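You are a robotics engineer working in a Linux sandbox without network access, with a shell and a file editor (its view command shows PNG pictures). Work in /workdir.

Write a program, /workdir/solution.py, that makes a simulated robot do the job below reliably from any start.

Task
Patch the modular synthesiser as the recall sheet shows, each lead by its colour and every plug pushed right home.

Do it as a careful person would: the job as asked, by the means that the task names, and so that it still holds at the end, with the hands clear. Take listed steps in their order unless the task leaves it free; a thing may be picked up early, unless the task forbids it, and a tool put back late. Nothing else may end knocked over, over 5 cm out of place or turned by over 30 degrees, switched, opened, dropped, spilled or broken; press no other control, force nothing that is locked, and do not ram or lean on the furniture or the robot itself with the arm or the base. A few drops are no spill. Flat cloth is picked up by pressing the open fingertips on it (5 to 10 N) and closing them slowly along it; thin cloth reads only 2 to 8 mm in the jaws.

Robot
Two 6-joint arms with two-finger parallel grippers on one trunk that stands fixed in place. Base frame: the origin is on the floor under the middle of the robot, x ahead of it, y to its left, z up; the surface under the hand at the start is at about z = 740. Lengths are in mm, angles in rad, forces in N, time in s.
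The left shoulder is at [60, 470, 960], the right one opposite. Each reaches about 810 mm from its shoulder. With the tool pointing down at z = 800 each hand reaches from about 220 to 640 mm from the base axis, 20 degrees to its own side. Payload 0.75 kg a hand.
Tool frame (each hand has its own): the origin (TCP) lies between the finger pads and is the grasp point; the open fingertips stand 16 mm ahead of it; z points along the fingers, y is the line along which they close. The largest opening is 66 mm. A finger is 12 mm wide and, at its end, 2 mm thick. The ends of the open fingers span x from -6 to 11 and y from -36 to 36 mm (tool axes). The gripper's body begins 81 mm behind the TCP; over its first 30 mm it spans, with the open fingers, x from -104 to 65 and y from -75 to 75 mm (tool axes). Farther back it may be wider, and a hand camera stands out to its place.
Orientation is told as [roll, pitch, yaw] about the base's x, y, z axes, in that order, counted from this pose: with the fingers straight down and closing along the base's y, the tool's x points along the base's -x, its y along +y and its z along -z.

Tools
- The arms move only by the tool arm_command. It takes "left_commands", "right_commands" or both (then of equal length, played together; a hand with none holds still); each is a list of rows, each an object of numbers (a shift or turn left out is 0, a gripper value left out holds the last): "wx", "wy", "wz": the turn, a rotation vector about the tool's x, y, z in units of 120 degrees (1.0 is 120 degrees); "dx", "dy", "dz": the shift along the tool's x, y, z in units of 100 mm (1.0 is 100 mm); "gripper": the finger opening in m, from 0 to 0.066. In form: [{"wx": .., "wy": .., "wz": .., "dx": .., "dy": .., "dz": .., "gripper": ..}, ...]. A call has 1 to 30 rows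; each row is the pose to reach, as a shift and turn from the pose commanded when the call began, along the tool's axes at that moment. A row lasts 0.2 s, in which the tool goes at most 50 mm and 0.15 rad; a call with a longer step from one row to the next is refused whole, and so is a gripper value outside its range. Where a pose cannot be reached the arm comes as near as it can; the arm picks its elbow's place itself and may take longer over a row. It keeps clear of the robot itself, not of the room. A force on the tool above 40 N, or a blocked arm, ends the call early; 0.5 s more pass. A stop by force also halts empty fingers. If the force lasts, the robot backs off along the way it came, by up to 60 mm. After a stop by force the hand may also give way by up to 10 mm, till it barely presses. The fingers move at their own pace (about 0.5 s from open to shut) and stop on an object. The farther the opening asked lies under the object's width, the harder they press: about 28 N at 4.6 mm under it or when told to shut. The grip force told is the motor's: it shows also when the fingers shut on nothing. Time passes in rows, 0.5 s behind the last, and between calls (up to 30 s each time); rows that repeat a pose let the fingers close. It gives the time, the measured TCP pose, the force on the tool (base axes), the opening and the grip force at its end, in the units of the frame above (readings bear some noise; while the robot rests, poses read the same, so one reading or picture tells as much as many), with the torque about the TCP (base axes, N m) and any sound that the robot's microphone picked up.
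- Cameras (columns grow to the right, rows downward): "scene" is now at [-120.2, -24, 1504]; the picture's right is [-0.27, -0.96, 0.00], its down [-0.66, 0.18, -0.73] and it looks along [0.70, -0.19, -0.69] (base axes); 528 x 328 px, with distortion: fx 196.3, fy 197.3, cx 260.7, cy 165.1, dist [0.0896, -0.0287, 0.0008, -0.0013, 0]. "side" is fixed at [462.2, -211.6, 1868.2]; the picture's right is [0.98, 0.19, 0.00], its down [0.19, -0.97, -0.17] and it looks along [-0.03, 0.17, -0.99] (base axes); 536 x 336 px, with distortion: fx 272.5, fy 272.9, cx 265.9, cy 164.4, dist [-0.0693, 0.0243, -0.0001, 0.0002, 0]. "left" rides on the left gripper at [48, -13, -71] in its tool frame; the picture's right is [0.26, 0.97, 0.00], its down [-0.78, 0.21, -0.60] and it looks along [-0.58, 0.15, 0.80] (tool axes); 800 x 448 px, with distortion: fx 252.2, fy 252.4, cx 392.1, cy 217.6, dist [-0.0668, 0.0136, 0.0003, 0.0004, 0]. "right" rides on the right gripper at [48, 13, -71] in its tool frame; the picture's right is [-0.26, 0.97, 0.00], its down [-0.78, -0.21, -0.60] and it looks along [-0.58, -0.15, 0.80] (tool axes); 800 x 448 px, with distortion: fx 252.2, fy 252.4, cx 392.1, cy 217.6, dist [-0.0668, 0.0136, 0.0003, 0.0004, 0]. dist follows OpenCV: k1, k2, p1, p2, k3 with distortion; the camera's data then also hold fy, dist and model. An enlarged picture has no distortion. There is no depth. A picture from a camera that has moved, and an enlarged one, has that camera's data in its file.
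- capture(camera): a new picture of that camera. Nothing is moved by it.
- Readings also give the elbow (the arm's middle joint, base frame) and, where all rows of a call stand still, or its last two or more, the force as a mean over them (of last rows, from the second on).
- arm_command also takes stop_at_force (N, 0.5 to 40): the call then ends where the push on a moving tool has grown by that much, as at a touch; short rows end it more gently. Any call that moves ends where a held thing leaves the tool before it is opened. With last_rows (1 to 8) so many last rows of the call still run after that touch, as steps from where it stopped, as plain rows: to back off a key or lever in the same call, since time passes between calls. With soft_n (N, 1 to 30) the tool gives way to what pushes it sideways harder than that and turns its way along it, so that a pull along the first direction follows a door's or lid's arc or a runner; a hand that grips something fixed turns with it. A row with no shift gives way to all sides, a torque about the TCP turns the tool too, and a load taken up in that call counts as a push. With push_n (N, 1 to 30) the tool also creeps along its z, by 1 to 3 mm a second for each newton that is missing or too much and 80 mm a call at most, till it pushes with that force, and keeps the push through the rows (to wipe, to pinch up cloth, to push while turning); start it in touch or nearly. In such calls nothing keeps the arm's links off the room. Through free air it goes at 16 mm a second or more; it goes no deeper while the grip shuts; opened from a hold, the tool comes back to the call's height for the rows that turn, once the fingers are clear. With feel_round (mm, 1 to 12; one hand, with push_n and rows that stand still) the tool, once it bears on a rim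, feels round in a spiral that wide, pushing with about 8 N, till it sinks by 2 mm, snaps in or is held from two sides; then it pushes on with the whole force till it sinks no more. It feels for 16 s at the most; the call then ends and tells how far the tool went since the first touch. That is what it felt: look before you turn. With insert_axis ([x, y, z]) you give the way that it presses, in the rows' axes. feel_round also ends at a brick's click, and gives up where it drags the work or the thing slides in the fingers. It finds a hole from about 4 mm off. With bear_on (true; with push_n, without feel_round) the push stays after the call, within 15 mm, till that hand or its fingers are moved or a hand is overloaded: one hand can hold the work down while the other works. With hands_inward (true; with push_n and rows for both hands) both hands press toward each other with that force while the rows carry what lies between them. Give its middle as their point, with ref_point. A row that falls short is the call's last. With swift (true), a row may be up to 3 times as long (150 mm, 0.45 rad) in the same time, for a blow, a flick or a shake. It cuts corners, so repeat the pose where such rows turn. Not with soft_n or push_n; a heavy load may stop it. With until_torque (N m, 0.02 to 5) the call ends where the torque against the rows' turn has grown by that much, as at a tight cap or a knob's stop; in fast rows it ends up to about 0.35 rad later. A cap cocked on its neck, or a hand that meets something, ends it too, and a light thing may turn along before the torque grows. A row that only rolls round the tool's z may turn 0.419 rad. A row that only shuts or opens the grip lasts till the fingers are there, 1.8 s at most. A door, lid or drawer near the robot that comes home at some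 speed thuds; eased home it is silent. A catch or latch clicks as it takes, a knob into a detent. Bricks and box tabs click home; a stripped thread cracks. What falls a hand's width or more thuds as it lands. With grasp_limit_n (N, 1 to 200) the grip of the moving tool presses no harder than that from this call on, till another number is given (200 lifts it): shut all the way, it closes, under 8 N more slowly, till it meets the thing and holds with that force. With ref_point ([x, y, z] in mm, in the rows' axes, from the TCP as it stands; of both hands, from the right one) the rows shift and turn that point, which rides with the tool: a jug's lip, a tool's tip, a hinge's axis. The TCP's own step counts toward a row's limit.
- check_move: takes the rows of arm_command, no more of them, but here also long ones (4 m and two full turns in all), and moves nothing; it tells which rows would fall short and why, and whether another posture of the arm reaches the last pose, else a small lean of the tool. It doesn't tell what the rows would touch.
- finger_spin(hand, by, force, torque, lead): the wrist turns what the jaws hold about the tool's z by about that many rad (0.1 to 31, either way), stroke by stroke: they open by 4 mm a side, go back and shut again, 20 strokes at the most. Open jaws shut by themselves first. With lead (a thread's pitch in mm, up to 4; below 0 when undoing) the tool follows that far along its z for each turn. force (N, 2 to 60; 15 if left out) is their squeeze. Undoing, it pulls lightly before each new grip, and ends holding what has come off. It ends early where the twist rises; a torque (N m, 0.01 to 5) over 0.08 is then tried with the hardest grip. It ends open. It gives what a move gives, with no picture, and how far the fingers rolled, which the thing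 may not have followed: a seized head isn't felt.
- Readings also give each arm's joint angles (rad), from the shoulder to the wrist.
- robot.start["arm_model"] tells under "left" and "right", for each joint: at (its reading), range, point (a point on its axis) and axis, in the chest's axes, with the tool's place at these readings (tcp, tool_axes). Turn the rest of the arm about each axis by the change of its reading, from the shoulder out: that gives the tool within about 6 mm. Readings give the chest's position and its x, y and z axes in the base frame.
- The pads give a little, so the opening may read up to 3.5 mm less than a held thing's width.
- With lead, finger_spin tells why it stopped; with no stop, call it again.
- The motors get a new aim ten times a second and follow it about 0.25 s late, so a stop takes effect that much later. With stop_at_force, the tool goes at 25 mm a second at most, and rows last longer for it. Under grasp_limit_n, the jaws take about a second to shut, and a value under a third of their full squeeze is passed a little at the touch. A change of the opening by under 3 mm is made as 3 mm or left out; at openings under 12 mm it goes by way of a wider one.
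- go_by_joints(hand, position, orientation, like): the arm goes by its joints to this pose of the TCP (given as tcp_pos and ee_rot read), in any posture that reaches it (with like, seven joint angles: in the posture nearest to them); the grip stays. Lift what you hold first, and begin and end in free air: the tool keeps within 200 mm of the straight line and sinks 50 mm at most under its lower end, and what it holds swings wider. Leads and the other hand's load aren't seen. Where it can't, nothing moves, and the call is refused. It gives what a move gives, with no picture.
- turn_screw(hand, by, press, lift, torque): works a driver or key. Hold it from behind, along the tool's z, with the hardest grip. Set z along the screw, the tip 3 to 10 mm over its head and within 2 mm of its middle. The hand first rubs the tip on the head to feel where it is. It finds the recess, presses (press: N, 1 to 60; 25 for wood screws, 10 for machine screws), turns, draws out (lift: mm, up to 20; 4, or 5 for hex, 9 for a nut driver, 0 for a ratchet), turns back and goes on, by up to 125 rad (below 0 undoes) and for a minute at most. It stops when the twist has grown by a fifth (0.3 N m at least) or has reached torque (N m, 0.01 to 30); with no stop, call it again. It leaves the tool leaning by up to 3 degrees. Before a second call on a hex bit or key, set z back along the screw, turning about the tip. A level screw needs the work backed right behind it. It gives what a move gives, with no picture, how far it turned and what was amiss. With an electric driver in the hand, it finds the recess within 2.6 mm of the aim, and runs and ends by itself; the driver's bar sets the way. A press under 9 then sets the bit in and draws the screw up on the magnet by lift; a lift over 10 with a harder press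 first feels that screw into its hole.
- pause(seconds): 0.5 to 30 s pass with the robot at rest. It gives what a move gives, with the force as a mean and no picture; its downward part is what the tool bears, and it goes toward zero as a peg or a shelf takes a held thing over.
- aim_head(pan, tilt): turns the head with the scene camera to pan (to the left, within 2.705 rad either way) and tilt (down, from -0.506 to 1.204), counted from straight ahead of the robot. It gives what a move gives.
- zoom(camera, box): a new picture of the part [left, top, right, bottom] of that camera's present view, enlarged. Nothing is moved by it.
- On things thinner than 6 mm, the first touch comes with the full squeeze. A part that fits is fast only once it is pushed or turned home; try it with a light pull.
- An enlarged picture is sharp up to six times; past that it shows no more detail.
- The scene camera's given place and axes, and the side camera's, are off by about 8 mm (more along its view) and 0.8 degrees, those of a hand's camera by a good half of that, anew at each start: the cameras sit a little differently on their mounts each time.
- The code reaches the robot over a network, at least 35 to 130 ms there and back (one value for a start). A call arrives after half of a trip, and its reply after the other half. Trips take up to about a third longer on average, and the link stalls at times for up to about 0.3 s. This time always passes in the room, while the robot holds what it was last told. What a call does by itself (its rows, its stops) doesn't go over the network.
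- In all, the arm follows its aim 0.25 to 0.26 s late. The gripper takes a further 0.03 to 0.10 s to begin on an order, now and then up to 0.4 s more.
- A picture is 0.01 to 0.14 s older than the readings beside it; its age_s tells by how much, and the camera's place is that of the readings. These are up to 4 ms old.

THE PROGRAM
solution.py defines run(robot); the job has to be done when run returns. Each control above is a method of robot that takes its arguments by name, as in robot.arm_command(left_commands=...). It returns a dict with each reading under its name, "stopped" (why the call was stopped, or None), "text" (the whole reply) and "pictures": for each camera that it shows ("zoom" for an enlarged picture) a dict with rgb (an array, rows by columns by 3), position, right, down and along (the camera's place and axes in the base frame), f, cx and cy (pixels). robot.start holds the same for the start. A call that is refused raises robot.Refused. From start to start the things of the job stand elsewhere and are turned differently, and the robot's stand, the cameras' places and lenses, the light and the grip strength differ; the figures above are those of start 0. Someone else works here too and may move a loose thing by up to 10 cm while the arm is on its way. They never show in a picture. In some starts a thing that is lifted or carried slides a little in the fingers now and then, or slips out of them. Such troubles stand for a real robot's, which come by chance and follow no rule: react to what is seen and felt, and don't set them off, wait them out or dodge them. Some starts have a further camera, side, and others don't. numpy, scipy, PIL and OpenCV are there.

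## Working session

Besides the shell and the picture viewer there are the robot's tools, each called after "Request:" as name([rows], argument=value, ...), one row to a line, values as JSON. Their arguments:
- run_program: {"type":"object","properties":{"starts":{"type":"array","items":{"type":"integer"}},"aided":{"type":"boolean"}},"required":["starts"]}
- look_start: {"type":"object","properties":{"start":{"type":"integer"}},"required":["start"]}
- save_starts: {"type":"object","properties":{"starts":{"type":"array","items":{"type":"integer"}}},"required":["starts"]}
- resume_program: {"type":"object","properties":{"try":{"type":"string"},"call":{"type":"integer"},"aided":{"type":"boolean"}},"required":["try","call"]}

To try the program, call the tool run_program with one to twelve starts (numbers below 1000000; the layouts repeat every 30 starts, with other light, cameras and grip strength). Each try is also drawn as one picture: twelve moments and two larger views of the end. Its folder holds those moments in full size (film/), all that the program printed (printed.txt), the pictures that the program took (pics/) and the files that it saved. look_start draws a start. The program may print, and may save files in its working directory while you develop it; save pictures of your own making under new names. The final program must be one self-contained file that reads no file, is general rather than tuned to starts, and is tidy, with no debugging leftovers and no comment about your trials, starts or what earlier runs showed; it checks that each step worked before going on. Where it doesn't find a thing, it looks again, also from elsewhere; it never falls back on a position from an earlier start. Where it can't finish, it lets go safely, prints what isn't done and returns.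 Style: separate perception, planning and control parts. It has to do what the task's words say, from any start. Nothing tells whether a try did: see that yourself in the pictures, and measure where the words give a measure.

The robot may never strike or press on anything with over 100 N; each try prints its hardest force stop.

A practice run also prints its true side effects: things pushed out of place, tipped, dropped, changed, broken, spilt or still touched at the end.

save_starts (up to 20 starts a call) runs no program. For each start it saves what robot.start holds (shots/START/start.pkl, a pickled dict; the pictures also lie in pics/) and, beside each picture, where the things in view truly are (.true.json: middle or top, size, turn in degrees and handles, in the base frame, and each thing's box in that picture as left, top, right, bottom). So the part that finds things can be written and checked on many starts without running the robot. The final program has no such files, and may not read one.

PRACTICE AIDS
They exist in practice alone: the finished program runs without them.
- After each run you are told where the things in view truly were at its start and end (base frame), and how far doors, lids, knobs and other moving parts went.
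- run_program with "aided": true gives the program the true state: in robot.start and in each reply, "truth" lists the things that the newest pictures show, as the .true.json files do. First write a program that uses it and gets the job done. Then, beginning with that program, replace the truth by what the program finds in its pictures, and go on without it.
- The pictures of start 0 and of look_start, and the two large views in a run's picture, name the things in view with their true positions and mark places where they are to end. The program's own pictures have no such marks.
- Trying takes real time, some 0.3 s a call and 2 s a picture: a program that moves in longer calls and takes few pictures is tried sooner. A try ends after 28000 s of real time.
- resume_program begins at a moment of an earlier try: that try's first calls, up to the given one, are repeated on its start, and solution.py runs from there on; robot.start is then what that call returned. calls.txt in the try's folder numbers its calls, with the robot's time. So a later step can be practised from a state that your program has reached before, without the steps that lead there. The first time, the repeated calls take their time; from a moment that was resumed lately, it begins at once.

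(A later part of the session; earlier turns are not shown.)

```bash
cd /workdir; cat src/m_rig.py src/c_view.py dev/dbg.py dev/load.py
```

```text
# --------------------------------------------------------------------------------------------------
# Control: the hands
# --------------------------------------------------------------------------------------------------

ROW_TIME, ROW_SHIFT, ROW_TURN, ROW_JOINT, MOST_ROWS = 0.2, 44.0, 0.135, 0.2, 30
FRICTION_BAND = np.array([4.5, 12.5, 7.0, 4.0, 3.0, 4.0]) / 1000  # how far a joint trails its aim, either way


class Setback(Exception):
    """A step did not work; the job goes on from what is seen next."""


@contextlib.contextmanager
def attempt():
    """Runs a step that may fail without ending the job."""
    try:
        yield
    except Setback as setback:
        print("setback:", setback)


class Hand:
    """The latest readings of one arm, and the joint angles that its motors aim at."""

    def __init__(self, side, start):
        self.side = side
        self.model = ArmModel(side, start)
        self.take(start)
        self.aim = self.joints - self.sag(self.joints)
        self.trail = np.zeros(6)
        self.held = None
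        self.tint = np.ones(3, np.float32)

    def take(self, reply):
        self.joints = np.delete(np.array(reply[f"{self.side}_joint angles"], float), 2)
        self.read = told_pose(reply, self.side)
        self.gap = reply[f"{self.side}_finger_gap"]
        self.force = np.array(reply.get(f"{self.side}_mean force") or reply[f"{self.side}_contact_force"], float)

    @property
    def pose(self):
        return self.read @ inverse(self.model.read_pose(self.joints)) @ self.model.true_pose(self.joints)

    def plug(self, joints=None):
        """Where the held plug is, now or in another posture."""
        return self.held.moved(self.pose if joints is None else self.model.true_pose(joints))

    def sag(self, joints):
        """How far the arm's weight takes its joints from their aim."""
        elbow, wrist, tool = self.model.chain(joints)
        out = [(point - self.model.shoulder) @ heading(self.model.sign * joints[0]) for point in (elbow, wrist, tool[:3, 3])]
        return np.array([0.0, 2e-5 * (out[1] + out[2]), 1.3e-5 * (out[1] + out[2] - 2 * out[0]), 0.0, 0.003, 0.0])

    def offset(self):
        """How far the joints rest from their aim, friction aside."""
        return self.joints - self.aim - self.trail

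    def aims_along(self, path, offset=None):
        """The aims that draw the joints along a path against their weight and friction."""
        aims, trail, last = [], self.trail, self.joints
        for joints in path:
            trail = np.clip(trail - 20.0 * np.sign(joints - last) * np.maximum(np.abs(joints - last) - 0.0006, 0.0),
                            -FRICTION_BAND, FRICTION_BAND)
            aims.append(joints - trail - (self.sag(joints) if offset is None else offset))
            last = joints
        return aims

    def aim_at(self, aim):
        self.trail = np.clip(self.trail - (aim - self.aim), -FRICTION_BAND, FRICTION_BAND)
        self.aim = aim

    def row(self, aim, gap=None):
        step = inverse(self.model.read_pose(self.aim)) @ self.model.read_pose(aim)
        values = np.r_[turn_vector(step[:3, :3]) / deg(120), step[:3, 3] / 100]
        row = dict(zip(("wx", "wy", "wz", "dx", "dy", "dz"), map(float, values)))
        return row if gap is None else dict(row, gripper=gap / 1000)

    def line_to(self, target):
        """The postures along a straight line from here to a true pose."""
        path = self.model.line(self.joints, self.model.true_pose(self.joints) @ inverse(self.pose) @ target)
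        if path is None:
            raise Setback(f"the {self.side} hand can't reach {target[:3, 3].round()}")
        return path

    def balls(self, joints=None, gap=None):
        return arm_balls(self.model, self.joints if joints is None else joints, self.gap if gap is None else gap,
                         NO_BALLS if self.held is None else plug_balls(self.held))


class Rig:
    """Motions of the two hands, and their cameras."""

    def __init__(self, robot):
        self.robot = robot
        self.hands = {side: Hand(side, robot.start) for side in SIDES}
        self.reply, self.sounds = robot.start, collections.Counter()

    def call(self, name, **arguments):
        try:
            reply = getattr(self.robot, name)(**arguments)
        except self.robot.Refused as refusal:
            raise Setback(f"{name} was refused: {refusal}") from refusal
        self.sounds.update(sound for sound in ("snap", "pop") if sound in reply["text"].partition("heard:")[2])
        if "left_tcp_pos" in reply:
            self.reply = reply
            for hand in self.hands.values():
                hand.take(reply)
        return reply

    def pause(self, seconds):
        self.call("pause", seconds=seconds)

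    def look(self, hand, points=None, margin=8.0):
        """A picture from the hand's camera, enlarged round some points if they are given."""
        if points is None:
            reply = self.call("capture", camera=hand.side)
        else:
            reply = self.call("zoom", camera=hand.side, box=hand.model.lens.zoom_box(hand.pose @ hand.model.mount, points, margin))
        view = View(next(iter(reply["pictures"].values())))
        view.rgb /= hand.tint
        view.joints, view.told_mount = hand.joints, inverse(hand.read) @ view.told
        view.camera = hand.model.true_camera(view.told, view.joints)
        hand.read = view.told @ inverse(hand.model.told_mount)
        return view

    def play(self, aims, gap=None, **options):
        """Runs each hand's list of aims as the rows of one call; tells whether they ran to their end."""
        rows = {f"{hand.side}_commands": [hand.row(aim, gap) for aim in path] for hand, path in aims.items()}
        reply = self.call("arm_command", **rows, **options)
        cut_short = reply["stopped"] or "out of reach" in reply["text"]
        for hand, path in aims.items():
            for aim in path:
                hand.aim_at(aim)
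            if cut_short or "push_n" in options:
                hand.aim, hand.trail = hand.joints - hand.sag(hand.joints), np.zeros(6)
        return not cut_short

    def grip(self, hand, gap, rows=2, **options):
        self.play({hand: [hand.aim] * rows}, gap, **options)

    def bear(self, hand, direction, force, rows=10):
        """Pushes along a direction with a force, and gives way to the sides."""
        axis = hand.pose[:3, :3].T @ direction
        went_on = self.play({hand: [hand.aim] * rows}, push_n=force, insert_axis=list(map(float, axis)), soft_n=2)
        hand.aim_at(hand.aims_along(hand.line_to(shifted(hand.pose, 2.0 * direction)))[-1])
        return went_on

    def follow(self, paths, speed=200.0, gap=None, easing=3):
        """Moves the hands together along lists of postures; tells whether they got to the end."""
        for hand in paths:
            if np.any(np.abs(hand.joints - hand.sag(hand.joints) - hand.aim) > 3 * FRICTION_BAND):
                hand.aim = hand.joints - hand.sag(hand.joints) - hand.trail
        aims = {hand: np.array([hand.aim] + hand.aims_along(path)) for hand, path in paths.items()}
        return all(self.play(call, gap) for call in timetable(aims, speed, easing))

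    def ease(self, hand, target, speed=60.0, offset=None):
        """A short straight move, reckoned from how far the joints rest from their aim in free air."""
        aims = np.array([hand.aim] + hand.aims_along(hand.line_to(target), hand.offset() if offset is None else offset))
        return all(self.play(call) for call in timetable({hand: aims}, speed, 2))


def timetable(aims, speed, easing):
    """Cuts equally long paths of aims into calls of rows; each call speeds up and slows down over so many rows."""
    def rows_needed(hand, path):
        poses = [hand.model.read_pose(joints) for joints in path]
        shifts, turns = np.array([gap_between(a, b) for a, b in zip(poses, poses[1:])]).T
        return np.max([shifts / min(speed * ROW_TIME, ROW_SHIFT), turns / ROW_TURN,
                       np.abs(np.diff(path, axis=0)).max(axis=1) / ROW_JOINT], axis=0)

    marks = np.r_[0.0, np.cumsum(np.max([rows_needed(*item) for item in aims.items()], axis=0) + 1e-6)]
    calls = math.ceil(marks[-1] / (MOST_ROWS - easing))
    for first, last in itertools.pairwise(np.linspace(0.0, marks[-1], calls + 1)):
        places = np.linspace(first, last, math.ceil(last - first) + 1)[1:]
        places = np.r_[np.full(easing - 1, first), places, np.full(easing, last)]
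        yield {hand: list(np.array([np.convolve(np.interp(places, marks, joint), np.ones(easing) / easing, "valid")
                                    for joint in path.T]).T) for hand, path in aims.items()}


# --------------------------------------------------------------------------------------------------
# Perception: pictures
# --------------------------------------------------------------------------------------------------

class View:
    """A picture with its lens and the pose of its camera (x right, y down, z along the view)."""

    def __init__(self, picture):
        self.rgb = np.array(picture["rgb"], np.float32, order="C")
        self.size = np.array(self.rgb.shape[1::-1])
        self.focal = np.array([picture["f"], picture.get("fy") or picture["f"]], float)
        self.centre = np.array([picture["cx"], picture["cy"]], float)
        self.bend = np.zeros(5) if picture.get("dist") is None else np.asarray(picture["dist"], float)
        u, _, v = np.linalg.svd(np.c_[picture["right"], picture["down"], picture["along"]])
        self.told = pose(u @ v, picture["position"])
        self.camera = self.told
        self.joints = self.told_mount = None

    @property
    def eye(self):
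        return self.camera[:3, 3]

    def project(self, points, camera=None):
        """Pixels of points; those behind the camera land far outside the picture."""
        local = apply(inverse(self.camera if camera is None else camera), points)
        depth = np.maximum(local[..., 2], 1e-3)
        x, y = np.clip(local[..., 0] / depth, -4, 4), np.clip(local[..., 1] / depth, -4, 4)
        k1, k2, p1, p2, k3 = self.bend
        r = np.minimum(x * x + y * y, 5.0)
        gain = 1 + r * (k1 + r * (k2 + r * k3))
        bent = np.stack([x * gain + 2 * p1 * x * y + p2 * (r + 2 * x * x),
                         y * gain + p1 * (r + 2 * y * y) + 2 * p2 * x * y], axis=-1)
        return np.where(local[..., 2:] > 1.0, bent * self.focal + self.centre, -1e4)

    def rays(self, pixels):
        pixels = np.asarray(pixels, float)
        lens = np.array([[self.focal[0], 0, self.centre[0]], [0, self.focal[1], self.centre[1]], [0, 0, 1]])
        flat = cv2.undistortPointsIter(pixels.reshape(-1, 1, 2), lens, self.bend, None, None,
                                       (cv2.TERM_CRITERIA_COUNT, 30, 0)).reshape(-1, 2)
        return unit(np.c_[flat, np.ones(len(flat))] @ self.camera[:3, :3].T).reshape(pixels.shape[:-1] + (3,))

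    def on_level(self, pixels, height):
        rays = self.rays(pixels)
        return self.eye + rays * ((height - self.eye[2]) / np.minimum(rays[..., 2:], -1e-6))

    def shows(self, points, border=0.0):
        pixels = self.project(points)
        return np.all((pixels >= border) & (pixels <= self.size - 1 - border), axis=-1)

    def scale_at(self, point):
        """Pixels to the millimetre at this point."""
        return self.focal[0] / max((point - self.eye) @ self.camera[:3, 2], 1.0)

    def zoom_box(self, camera, points, margin):
        """The part of the picture that holds these points, with a margin in mm, from another place of the camera."""
        pixels, size = self.project(points, camera), self.size
        spare = margin * self.focal[0] / distance(points, camera[:3, 3]).min()
        low, high = np.clip(pixels.min(axis=0) - spare, 0, size), np.clip(pixels.max(axis=0) + spare, 0, size)
        half = size * np.clip(((high - low) / size).max(), 1 / 6, 1.0) / 2
        middle = np.clip((low + high) / 2, half, size - half)
        return [int(edge) for edge in np.r_[middle - half, middle + half].round()]

    def blank(self, frame, half_x, half_y):
        """Blackens a rectangle on the x-y plane of a frame."""
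        steps = np.linspace(-1.0, 1.0, 40)
        pixels = self.project(apply(frame, [(x * half_x, y * half_y, 0.0) for x in steps for y in steps]))
        if len(pixels := pixels[pixels[:, 0] > -1e4]):
            cv2.fillConvexPoly(self.rgb, cv2.convexHull(pixels.astype(np.int32)), (0, 0, 0))

    def flatten(self, image, frame, xs, ys):
        """The image as it lies on the x-y plane of a frame; rows follow xs, columns follow ys."""
        grid = np.stack(np.broadcast_arrays(xs[:, None], ys[None, :], 0.0), axis=-1)
        return sample(image, self.project(apply(frame, grid)))


def sample(image, pixels):
    """Image values at pixels (an array of two or three dimensions); zero outside the image."""
    pixels = np.asarray(pixels, np.float32)
    if pixels.ndim == 2:
        return sample(image, pixels[None])[0]
    return cv2.remap(image, pixels[..., 0], pixels[..., 1], cv2.INTER_LINEAR)


def peak_offset(before, at, after):
    return (after - before) / np.maximum(2 * (2 * at - before - after), 1e-9)




import pickle, sys, traceback
np.set_printoptions(precision=1,suppress=True,linewidth=200)
LOG=[]; JOB=[None]; DEPTH=[0]
def now(): return JOB[0].rig.reply['t'] if JOB[0] else 0
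def note(*a): print('  '*DEPTH[0]+' '.join(map(str,a)))
def _wrap(cls,name):
    f=getattr(cls,name)
    def g(self,*a,**k):
        JOB[0]=self; d=[x.side if isinstance(x,Hand) else x for x in a if isinstance(x,(Hand,str,int))]
        note(f'>{name}',self.lead,*d,f't={now():.0f} c={NC[0]}'); DEPTH[0]+=1
        try: return f(self,*a,**k)
        finally: DEPTH[0]-=1
    setattr(cls,name,g)
for _n in 'prepare take_stock pick lift hang take hand_over insert patch_lead unplug lay_down reseat inspect recover'.split():
    if hasattr(Patcher,_n): _wrap(Patcher,_n)
NC=[0]; CALLS=[]; _call=Rig.call
def _c(self,name,**k):
    NC[0]+=1; before={h.side:(h.aim,h.joints) for h in self.hands.values()}; r=_call(self,name,**k); CALLS.append((NC[0],name,k,r['text'],before))
    for l in r['text'].split('\n'):
        if 'heard' in l and 'snap' not in l: note('HEARD',l)
        if 'out of reach' in l: note('STOPPED',NC[0],l[:5],l[l.find('(row'):][:120])
    if r.get('stopped'): note('STOPPED',r['stopped'][:90])
    return r
Rig.call=_c
_look=Rig.look
def _l(self,hand,*a,**k):
    v=_look(self,hand,*a,**k); v.n=len(LOG); fr=sys._getframe(1)
    LOG.append(dict(tag=fr.f_code.co_name,up=fr.f_back.f_code.co_name,t=now(),side=hand.side,tint=hand.tint,view={a:b for a,b in v.__dict__.items() if a!='rgb'},tool=hand.pose,truth=self.reply.get('truth'))); return v
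Rig.look=_l
_find=find_plug
def find_plug(view,colour,guess,doubt):
    p,s=_find(view,colour,guess,doubt); LOG[view.n].update(colour=colour,guess=(guess.tip,guess.axis),doubt=doubt,plug=(p.tip,p.axis),share=s)
    if LOG[view.n]['tag']!='check_grip': note(f'fit#{view.n} {s:.2f}',p.at(45.)-guess.at(45.),f'{np.degrees(angle_between(p.axis,guess.axis)):.1f}')
    return p,s
def stash(w): pickle.dump(dict(P=w.room.panel,S=w.room.sheet,patch=w.patch,err={h.side:h.model.errors for h in w.hands},tm={h.side:h.model.told_mount for h in w.hands},tint={h.side:h.tint for h in w.hands}),open('cal.pkl','wb'))
def snapshot(w,tag):
    for cam in ('side','scene'):
        try: v=View(next(iter(w.rig.robot.capture(camera=cam)['pictures'].values())))
        except Exception: continue
        p=np.r_[w.room.panel[:2,3],900.]; c=v.project(p); half=v.size*min(300*v.scale_at(p)/v.size[1],1)/2*1.5; half=np.minimum(half,v.size/2); c=np.clip(c,half,v.size-half)
        z=View(next(iter(w.rig.robot.zoom(camera=cam,box=[int(a) for a in np.r_[c-half,c+half]])['pictures'].values()))); NC[0]+=2
        LOG.append(dict(tag='snap',what=tag,t=now(),cam=cam,view={a:b for a,b in z.__dict__.items() if a!='rgb'},tint=1.0))
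def run(robot):
    w=Patcher(robot)
    try: w.work(); w.free_hands(); print('END',now(),w.undone())
    except Exception as e:
        print('FAILED',now(),repr(e),[f'{f.name}:{f.lineno}' for f in traceback.extract_tb(e.__traceback__) if f.name!='g'][-6:])
    finally:
        if w.room.sheet is not None: stash(w); snapshot(w,'end')
        pickle.dump(LOG,open('log.pkl','wb')); pickle.dump(CALLS,open('calls.pkl','wb')); print((' '*200+'\n')*12+f'seated {len(w.room.seated)} t {now()}')
note=lambda *a:None
import glob, pickle, sys, time, json
for _f in sorted(glob.glob('/workdir/src/*.py')): exec(compile(open(_f).read(),_f,'exec'))
np.set_printoptions(precision=2,suppress=True,linewidth=200)
def start(i): return pickle.load(open(f'/workdir/shots/{i}/start.pkl','rb'))
def rundir(n):
    a=str(n).split('.'); return sorted(glob.glob(f'/workdir/runs/{int(a[0]):03d}_start{a[1] if len(a)>1 else "*"}'))[0]
def pic(f):
    d=json.load(open(f[:-4]+'.json')); d['rgb']=cv2.imread(f)[...,::-1]; return View(d)
def pics(n,pat='*'): return sorted(glob.glob(rundir(n)+f'/pics/{pat}.png'),key=lambda f:int(f.split('/')[-1].split('_')[0]))
def save(name,im): cv2.imwrite('/workdir/tmp/'+name,np.clip(im,0,255).astype(np.uint8)[...,::-1] if im.ndim==3 else np.clip(im,0,255).astype(np.uint8))
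def logged(n):
    L=pickle.load(open(rundir(n)+'/log.pkl','rb')); fs=pics(n); J=[json.load(open(f[:-4]+'.json')) for f in fs]; k=0
    for l in L:
        for j in range(k,len(J)):
            if distance(J[j]['position'],l['view']['told'][:3,3])<0.2 and abs(J[j]['f']-l['view']['focal'][0])<0.2: l['file']=fs[j]; k=j+1; break
    return L
def asview(l):
    v=View.__new__(View); v.__dict__.update(l['view']); v.rgb=np.ascontiguousarray(cv2.imread(l['file'])[...,::-1].astype(np.float32)/l['tint'],np.float32); return v
def drawplug(v,plug,im=None,col=(0,255,0)):
    im=np.clip(v.rgb*1.3,0,255).astype(np.uint8).copy() if im is None else im
    for u in v.project(plug_outline(plug,v.eye)[0]):
        if np.all(np.abs(u)<5000): cv2.circle(im,(int(round(u[0]*8)),int(round(u[1]*8))),10,col,-1,cv2.LINE_AA,3)
    return im
def unwarp(v,plug,res=8):
    c=plug.at(40.); side=unit(np.cross(plug.axis,c-v.eye)); F=pose(np.c_[side,plug.axis,np.cross(side,plug.axis)],plug.tip)
    return v.flatten(v.rgb,F,np.arange(-10,10,1/res),np.arange(-5,85,1/res))
```

```bash
cd /workdir; cat src/d_panel.py src/b_arm.py
```

```text
# --------------------------------------------------------------------------------------------------
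# Perception: the synthesiser's panel
# --------------------------------------------------------------------------------------------------
# The panel frame lies on the panel between the middle jacks: x to the back, y to the left, z up.

TABLE_Z, PANEL_Z = 740.0, 800.0
COLUMN_PITCH, ROW_PITCH = 56.0, 43.0
RING_INNER, RING_OUTER = 3.68, 9.04
MODULES = {"CLOCK": ("BEAT", "HALF"), "ENVELOPE": ("GATE", "OUT"), "WOBBLE": ("SINE", "SQUARE"),
           "OSCILLATOR": ("PITCH", "RAMP", "PULSE"), "FILTER": ("IN", "CUTOFF", "OUT"),
           "AMPLIFIER": ("IN", "LEVEL", "OUT")}
JACK_NAMES = [f"{module} {jack}" for module, jacks in MODULES.items() for jack in jacks]
JACK_CELLS = np.array([(row, column) for column, jacks in enumerate(MODULES.values()) for row in range(len(jacks))])
JACKS = np.c_[(1 - JACK_CELLS[:, 0]) * ROW_PITCH, (2.5 - JACK_CELLS[:, 1]) * COLUMN_PITCH, np.zeros(len(JACK_CELLS))]

# The end of an open finger as its hand's camera sees it, in the tool frame.
FINGER_TIP = np.array([0.0, 33.0, 16.0])
FINGER_OUTLINE = np.array([(10.4, 58.0, -14.0), (8.4, 33.2, 16.0), (-1.3, 32.8, 15.0), (-5.4, 32.8, -14.0)])


def find_rings(view, frame, half_x, half_y, step, least):
    """Jack rings on the x-y plane of a frame, as rows of x, y and likeness."""
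    xs, ys = np.arange(-half_x, half_x, step), np.arange(-half_y, half_y, step)
    flat = view.flatten(view.rgb.mean(axis=2), frame, xs, ys)
    half = int(12.0 / step)
    radius = np.hypot(*np.mgrid[-half:half + 1, -half:half + 1]) * step
    ring = np.clip((radius - RING_INNER) / step + 0.5, 0, 1) * np.clip((RING_OUTER - radius) / step + 0.5, 0, 1)
    match = cv2.matchTemplate(flat, ring.astype(np.float32), cv2.TM_CCOEFF_NORMED)
    variance = cv2.blur(flat * flat, ring.shape) - cv2.blur(flat, ring.shape) ** 2
    hole, rim, ground = (cv2.filter2D(flat, -1, (part / part.sum()).astype(np.float32))
                         for part in (radius < 2.3, np.abs(radius - 6.3) < 1.5, np.abs(radius - 11.5) < 1.0))
    match[((variance < 16.0) | (rim - hole < 0.3 * (rim - ground)))[half:-half, half:-half]] = 0.0
    peaks = (match == ndimage.maximum_filter(match, 2 * half)) & (match > least)
    i, j = np.nonzero(peaks[1:-1, 1:-1])
    i, j = i + 1, j + 1
    x = xs[i + half] + step * peak_offset(match[i - 1, j], match[i, j], match[i + 1, j])
    y = ys[j + half] + step * peak_offset(match[i, j - 1], match[i, j], match[i, j + 1])
    return np.c_[x, y, match[i, j]]


def grow_lattice(points, first, second):
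    """Row and column numbers of the points that lie on the lattice through two neighbours in a row."""
    across = points[second] - points[first]
    down = np.array([across[1], -across[0]]) * ROW_PITCH / COLUMN_PITCH
    cells = (points - points[first]) @ np.linalg.inv(np.array([down, across]))
    members = np.zeros(len(points), bool)
    for span in (1, 2, 3, 5, 5):
        whole = np.round(cells)
        members = (distance(cells, whole) < 0.22) & (np.abs(whole) <= [2, span]).all(axis=1)
        if members.sum() >= 6 and (np.unique(whole[members, 0], return_counts=True)[1] >= 2).sum() >= 2:
            mapping = cv2.findHomography(points[members], whole[members])[0]
            if mapping is not None:
                cells = cv2.perspectiveTransform(points[None], mapping)[0]
    members &= distance(cells, np.round(cells)) < 0.1
    return np.flatnonzero(members), np.round(cells[members]).astype(int)


def name_rings(points):
    """Pairs of ring and jack numbers, if the rings fit the panel's layout in one way only."""
    best = (0, 0, [])
    for first, second in itertools.permutations(range(len(points)), 2):
        across = points[second] - points[first]
        if not (0.7 * COLUMN_PITCH < -across[1] < 1.3 * COLUMN_PITCH and abs(across[0]) < 0.55 * -across[1]):
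            continue
        rings, cells = grow_lattice(points, first, second)
        fits = [np.argwhere(((cells + shift)[:, None] == JACK_CELLS[None]).all(axis=2))
                for shift in itertools.product(range(3), range(5))]
        fits.sort(key=len, reverse=True)
        if len(fits[0]) > best[0]:
            best = (len(fits[0]), len(fits[1]), [(rings[ring], jack) for ring, jack in fits[0]])
    return np.array(best[2]) if best[0] >= 9 and best[0] > best[1] else None


def fit_camera(view, points, pixels, camera):
    def errors(six):
        return (view.project(points, camera @ nudge(six)) - pixels).ravel()
    fit = least_squares(errors, np.zeros(6), loss="soft_l1", f_scale=0.3, x_scale=[0.01] * 3 + [2.0] * 3)
    return camera @ nudge(fit.x), np.sqrt(np.mean(fit.fun ** 2))


@dataclass
class PanelSighting:
    view: View
    jacks: np.ndarray
    pixels: np.ndarray
    camera_on_panel: np.ndarray

    def ring_colours(self):
        angles = np.linspace(0, 2 * np.pi, 12, endpoint=False)
        spots = JACKS[self.jacks][:, None] + 6.3 * np.c_[np.cos(angles), np.sin(angles), 0 * angles]
        return sample(self.view.rgb, self.view.project(spots.reshape(-1, 3), self.camera_on_panel))


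def grey_tint(sightings):
    """The colour cast of a camera, from the jacks' grey rings."""
    colours = np.vstack([sighting.ring_colours() for sighting in sightings]) + 4.0
    return np.median(colours / colours[:, 1:2], axis=0).astype(np.float32)


def sight_panel(view):
    """Where the camera stands over the panel, from the jack rings; None if too few of them show."""
    frame = pose(place=[450.0, 0.0, PANEL_Z])
    rings = find_rings(view, frame, 280.0, 380.0, 1.0, 0.52)
    rings = rings[np.argsort(-rings[:, 2])[:30]]
    pairs = name_rings(rings[:, :2])
    if pairs is None:
        return None
    jacks, found = pairs[:, 1], apply(frame, rings[pairs[:, 0]] * [1, 1, 0])
    frame = pose(place=found.mean(axis=0) - JACKS[jacks].mean(axis=0))
    camera, _ = fit_camera(view, JACKS[jacks], view.project(found), inverse(frame) @ view.camera)
    for _ in range(2):
        frame = view.camera @ inverse(camera)
        rings = find_rings(view, frame, 65.0, 162.0, 0.5, 0.7) * [1, 1, 0]
        near, jacks = np.nonzero(distance(rings[:, None], JACKS[None]) < 3.0)
        if len(jacks) < 8:
            return None
        pixels = view.project(apply(frame, rings[near]))
        camera, error = fit_camera(view, JACKS[jacks], pixels, camera)
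    return PanelSighting(view, jacks, pixels, camera) if error < 0.002 * view.focal[0] else None


def find_fingertips(views, mount):
    """The open fingers' tips in the tool frame, and their pixels: they stay dark in all of a hand's views."""
    image = np.percentile([np.log(view.rgb.mean(axis=2) + 8.0) for view in views], 80, axis=0).astype(np.float32)
    found = []
    for mirror in ([1, -1, 1], [1, 1, 1]):
        tip, wedge = views[0].project(FINGER_TIP * mirror, mount), np.ones((164, 164), np.float32)
        corners = views[0].project(FINGER_OUTLINE * mirror, mount) - tip
        cv2.fillConvexPoly(wedge, np.round((corners * 4 + 81.5) * 16).astype(np.int32), 0.0, shift=4)
        match = cv2.matchTemplate(cv2.getRectSubPix(image, (141, 141), tuple(map(float, tip))),
                                  cv2.resize(wedge, (41, 41), interpolation=cv2.INTER_AREA), cv2.TM_CCOEFF_NORMED)
        i, j = np.add(np.unravel_index(np.argmax(match[1:-1, 1:-1]), (99, 99)), 1)
        if match[i, j] > 0.75:
            found.append((FINGER_TIP * mirror,
                          tip - 50 + [j + peak_offset(*match[i, j - 1:j + 2]), i + peak_offset(*match[i - 1:i + 2, j])]))
    return found


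def calibrate(arms, sightings):
    """Fits both arms' errors and the panel's place to the sightings; returns the panel frame and the misfits."""
    count = len(ArmModel.ERROR_SPREAD)
    tips = [(arm, sightings[side][0].view, *found) for side, arm in arms.items()
            for found in find_fingertips([sighting.view for sighting in sightings[side]], arm.mount)]
    seen = [(arms[side], sighting) for side in arms for sighting in sightings[side]]
    guess = np.mean([(s.view.camera @ inverse(s.camera_on_panel))[:2, 3] for _, s in seen], axis=0)

    def unpack(values):
        for number, arm in enumerate(arms.values()):
            arm.set_errors(values[3 + number * count:][:count] * ArmModel.ERROR_SPREAD)
        return pose(turn_z(values[2] / 100), [guess[0] + values[0], guess[1] + values[1], PANEL_Z])

    def misfits(values):
        panel, rows = unpack(values), []
        for arm, sighting in seen:
            truly = inverse(panel) @ arm.true_camera(sighting.view.told, sighting.view.joints)
            slip = truly @ inverse(sighting.camera_on_panel)
            spin = (slip[[2, 0, 1], [1, 2, 0]] - slip[[1, 2, 0], [2, 0, 1]]) / 2
            rows.append(np.r_[spin / deg(0.15), slip[:3, 3] / 0.7])
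        return np.array(rows)

    def errors(values):
        return np.concatenate([misfits(values).ravel(), values[3:]]
                              + [(view.project(tip, arm.mount) - pixel) / 0.7 for arm, view, tip, pixel in tips])

    start = np.concatenate([np.zeros(3)] + [arm.errors / ArmModel.ERROR_SPREAD for arm in arms.values()])
    fit = least_squares(errors, start, loss="soft_l1", f_scale=2.0)
    return unpack(fit.x), np.sqrt((misfits(fit.x) ** 2).mean(axis=1))


def fit_jack(view, panel, jack, reaches=(3.0, 2.0, 1.0, 0.5)):
    """The middle of a jack from the edges of its ring, and the share of those edges that show."""
    angles = np.linspace(0, 2 * np.pi, 48, endpoint=False)
    radial = np.tile(np.c_[np.cos(angles), np.sin(angles), 0 * angles] @ panel[:3, :3].T, (2, 1))
    radius = np.repeat([RING_OUTER, RING_INNER], len(angles))[:, None]
    rising = np.repeat([-1.0, 1.0], len(angles))[:, None]
    image = cv2.GaussianBlur(view.rgb.mean(axis=2), (0, 0), 0.8)
    expected = apply(panel, JACKS[jack])
    rings = find_rings(view, pose(panel[:3, :3], expected), 26.0, 26.0, 0.5, 0.45)
    if not len(rings):
        return expected, 0.0
    middle = expected + panel[:3, :2] @ rings[np.argmax(rings[:, 2]), :2]
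    scale = view.scale_at(middle)
    for reach in reaches:
        pixels = view.project(middle + radius * radial)
        along = view.project(middle + radius * radial + 0.1 * np.cross(UP, radial)) - pixels
        normals = unit(np.c_[-along[:, 1], along[:, 0]])
        steps = np.arange(-1, 1.01, 0.05) * max(0.5 * reach * scale, 2.0)
        lines = pixels[:, None] + steps[None, :, None] * normals[:, None]
        step = rising * (sample(image, lines + normals[:, None]) - sample(image, lines - normals[:, None]))
        best, rows = 1 + np.argmax(step[:, 1:-1], axis=1), np.arange(len(step))
        fine = np.clip(peak_offset(*(step[rows, best + k] for k in (-1, 0, 1))), -1, 1)
        edges = pixels + (steps[best] + fine * (steps[1] - steps[0]))[:, None] * normals
        weights = ramp(step[rows, best], 3.0, 12.0)

        def misfits(place):
            return np.sum((view.project(place + radius * radial) - edges) * normals, axis=1) / scale

        middle = least_squares(lambda place: np.r_[weights * misfits(place) / (0.1 * reach), (place - expected)[2] / 2.0],
                               middle, loss="cauchy").x
    return middle, np.mean((np.abs(misfits(middle)) < 0.2) & (weights > 0.3))


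# --------------------------------------------------------------------------------------------------
# Arm model
# --------------------------------------------------------------------------------------------------

SIDES = ("left", "right")
UPPER_ARM, UPPER_ARM_BEND = np.hypot(300.0, 60.0), np.arctan2(60.0, 300.0)
FOREARM, WRIST_TO_TCP = 300.0, 199.7


def told_pose(reply, side):
    """A tool's pose as the readings tell it."""
    return pose(Rotation.from_euler("xyz", reply[f"{side}_ee_rot"]).as_matrix() @ FINGERS_DOWN, reply[f"{side}_tcp_pos"])


class ArmModel:
    """Kinematics of one arm: as its motors read it, and as it truly stands once calibrated."""

    # joint offsets, turn and shift of the shoulder, turn and shift of the camera on its mount
    ERROR_SPREAD = np.r_[deg([1.5, 1.0, 1.0, 4.0, 3.0, 2.0]), deg([0.7, 0.7, 0.1]), [2.0] * 3,
                         deg([0.6] * 3), [4.0, 3.0, 5.0]]

    def __init__(self, side, start):
        told = start["arm_model"][side]
        self.side = side
        self.sign = -1 if side == "left" else 1
        self.shoulder = np.add(start["chest position"], told["point"][1])
        self.low, self.high = np.delete(np.array(told["range"]), 2, axis=0).T
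        self.lens = View(start["pictures"][side])
        self.told_mount = inverse(told_pose(start, side)) @ self.lens.told
        self.set_errors(np.zeros(len(self.ERROR_SPREAD)))

    def set_errors(self, errors):
        self.errors = errors
        self.offsets = errors[:6]
        self.base = pose(place=self.shoulder) @ nudge(errors[6:12]) @ pose(place=-self.shoulder)
        self.mount = nudge(errors[12:18]) @ self.told_mount

    def chain(self, joints):
        """Elbow, wrist and tool pose of an ideal arm."""
        waist = turn_z(self.sign * joints[0])
        elbow = self.shoulder + (waist @ turn_y(joints[1] + UPPER_ARM_BEND))[:, 2] * UPPER_ARM
        forearm = waist @ turn_y(joints[1] + joints[2])
        wrist = elbow + forearm[:, 2] * FOREARM
        axes = forearm @ turn_z(self.sign * joints[3]) @ turn_y(joints[4]) @ turn_z(self.sign * joints[5])
        return elbow, wrist, pose(axes, wrist + axes[:, 2] * WRIST_TO_TCP)

    def read_pose(self, joints):
        return self.chain(joints)[2]

    def true_pose(self, joints):
        return self.base @ self.chain(joints + self.offsets)[2]

    def true_camera(self, told_camera, joints):
        told = self.read_pose(joints) @ self.told_mount
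        return told_camera @ inverse(told) @ self.true_pose(joints) @ self.mount

    def posture(self, tool, margin=0.08):
        """The joint readings that truly put the tool at this pose, or None if they lie too near a limit."""
        tool = inverse(self.base) @ tool
        x, y, z = tool[:3, 3] - tool[:3, 2] * WRIST_TO_TCP - self.shoulder
        span = math.hypot(x, y, z)
        if not 60.0 < span < UPPER_ARM + FOREARM - 1.0:
            return None
        waist, slope = math.atan2(y, x), math.atan2(math.hypot(x, y), z)
        lift = slope - math.acos((UPPER_ARM ** 2 + span ** 2 - FOREARM ** 2) / (2 * UPPER_ARM * span)) - UPPER_ARM_BEND
        fore = slope + math.acos((FOREARM ** 2 + span ** 2 - UPPER_ARM ** 2) / (2 * FOREARM * span))
        rest = (turn_z(waist) @ turn_y(fore)).T @ tool[:3, :3]
        joints = np.array([self.sign * waist, lift, fore - lift, self.sign * math.atan2(rest[1, 2], rest[0, 2]),
                           math.acos(min(max(rest[2, 2], -1.0), 1.0)),
                           self.sign * math.atan2(rest[2, 1], -rest[2, 0])]) - self.offsets
        return joints if self.margin(joints) > margin else None

    def margin(self, joints):
        """How far the posture is from the joints' stops, a stretched elbow, a straight wrist and an upturned hand."""
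        return min((joints - self.low).min(), (self.high - joints).min(), joints[2] - UPPER_ARM_BEND - 0.2,
                   joints[4] - 0.12, joints[4] + self.offsets[4] - 0.12, np.pi - abs(joints[3] + joints[5]))

    def line(self, joints, target, margin=0.02):
        """The postures along a straight line to a true pose, or None if the arm can't follow it."""
        here, path = self.true_pose(joints), [joints]
        shift, angle = gap_between(here, target)
        count = int(max(shift / 12.0, angle / 0.08)) + 1
        for step in range(count):
            path.append(self.posture(blend(here, target, (step + 1) / count), margin))
            if path[-1] is None or np.abs(path[-1] - path[-2]).max() > 0.5:
                return None
        return path[1:]
```

```bash
cd /workdir; ls runs | tail -32 | tr '\n' ' '; echo; grep -h -E "setback|STOPPED|HEARD" runs/03[0-4]*/printed.txt | sed -E 's/^ +//; s/[0-9.]+/N/g; s/(red|green|blue|white|purple|yellow)/C/g; s/(left|right)/H/g' | cut -c1-110 | sort | uniq -c | sort -rn | head -30; cat dev/colstat.py; cat dev/overlap.py
```

```text
022_start4 023_start31 023_start37 024_start31 024_start37 025_start31 025_start35 025_start37 026_start31 026_start32 026_start33 026_start35 027_start32 028_start31 028_start32 028_start33 028_start35 029_start0 030_start32 031_start32 032_start32 033_start32 034_start41 034_start42 034_start43 034_start44 034_start45 034_start46 035_start43 036_start43 037_start42 038_start42 
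     41 setback: no posture was found to pick up the C lead
     40 setback: the H hand got a poor grip on the C plug
     29 setback: the C plug does not show in OSCILLATOR RAMP
     22 setback: the C plug was not seen to hang still
      9 setback: the C plug does not find the hole
      8 setback: a free move was cut short (stopped in row N (H hand): the arm was blocked; the commanded pose is now 
      7 setback: the H hand can't reach [ N -N  N]
      5 setback: the H hand can't look at [N -N N]
      5 setback: the H hand can't look at [ N -N  N]
      4 setback: the synthesiser has been shifted
      4 setback: the H hand was stopped (stopped in row N (H hand): the force on the tool passed its limit at N N (the
      4 setback: CLOCK HALF does not show where it should
      4 STOPPED stopped in row N (H hand): the force on the tool passed its limit at N N (the reading
      4 STOPPED stopped in row N (H hand): the arm was blocked; the commanded pose is now the measure
      4 STOPPED stopped in row N (H hand): the arm was blocked; the commanded pose is now the measuC
      4 HEARD heard: thud
      3 setback: the C plug can't be pulled out
      3 STOPPED stopped in row N (H hand): the arm was blocked; the commanded pose is now the measuC 
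      2 setback: the H hand does not hold the C plug
      2 setback: the C plug has slid in the fingers
      2 setback: the C plug does not show in the H hand
      2 setback: OSCILLATOR RAMP does not show where it should
      2 HEARD heard: thud, thud
      2 HEARD heard: pop
      1 setback: the H hand was stopped (stopped in row N (H hand): the arm was blocked (hand on something outside); t
      1 setback: the C plug did not go home
      1 setback: a free move was cut short (stopped in row N (H hand): the held thing H the tool; the commanded pose i
      1 STOPPED stopped in row N (H hand): the held thing H the tool; the commanded pose is now th
      1 STOPPED stopped in row N (H hand): the arm was blocked (hand on something outside); the comman
      1 STOPPED N H (row N: the arm would meet the robot's body; short by N mm and N rad)
exec(open("dev/load.py").read())
def shades(v,plug):
    side=unit(np.cross(plug.axis,plug.at(45.)-v.eye)); pts=(plug.at(np.arange(33.,61.,2.))[:,None]+np.outer([-3.5,0,3.5],side)).reshape(-1,3)
    rgb=sample(v.rgb,v.project(pts[v.shows(pts)])) if v.shows(pts).any() else np.zeros((1,3),np.float32)
    return {c:float(likeness(rgb,c).mean()) for c in COLOURS}
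R=[]
for r in ('34.41','34.43','34.44','34.45','34.46','34.42'):
    L=logged(r)
    for n,l in enumerate(L[:330]):
        if 'plug' in l and 'file' in l and l['share']>0.44:
            s=shades(asview(l),Plug(*l['plug'])); c=l['colour']; o=max((k for k in s if k!=c),key=s.get); R.append((r,n,l['tag'],c,l['share'],s[c],o,s[o]))
pickle.dump(R,open('tmp/col.pkl','wb'))
for c in COLOURS:
    a=np.array([x[5] for x in R if x[3]==c]); print(c,len(a),np.percentile(a,[2,5,10,25,50]))
for x in R:
    if x[5]<0.3 or x[7]>0.3: print('%s#%d %s %s %.2f own %.2f %s %.2f'%x,end=' | ')
exec(open("dev/load.py").read())
known={}
for f in glob.glob('runs/0[23]*/cal.pkl'):
    known[int(f.split('start')[1].split('/')[0])%30]=pickle.load(open(f,'rb'))['P'] if 0 else None
import re
for f in sorted(glob.glob('runs/0[23]*/printed.txt')):
    m=re.search(r'panel \[([^\]]*)\] (\S+)',open(f).read())
    if m: known[int(f.split('start')[1].split('/')[0])%30]=pose(turn_z(deg(float(m[2]))),list(map(float,m[1].split())))
for i in range(30):
    s=start(i); P=known.get(i); src='run'
    if P is None:
        for cam in ('side','scene','left','right'):
            if cam in s['pictures']:
                v=View(s['pictures'][cam]); g=sight_panel(v)
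                if g: F=v.camera@inverse(g.camera_on_panel); P=pose(turn_z(math.atan2(F[1,0],F[0,0])),F[:3,3]); src=cam; break
    if P is None: print(i,'?'); continue
    T={}
    for f in glob.glob(f'shots/{i}/pics/*.true.json'):
        d=json.load(open(f))
        for t in (d if isinstance(d,list) else d['things']):
            if 'lead' in t['name']: T[t['name'][0]]=t
    out=[]
    for c,t in T.items():
        q=apply(inverse(P),np.array(t['corners'],float)); pts=np.vstack([np.linspace(q[k],q[(k+1)%4],30) for k in range(4)])
        depth=np.minimum(np.minimum(pts[:,0]+70,108-pts[:,0]),181-np.abs(pts[:,1])).max()
        if depth>-8: out.append(f'{c}:{depth:.0f}')
    print(i,src,P[:3,3].round(),*out)
```

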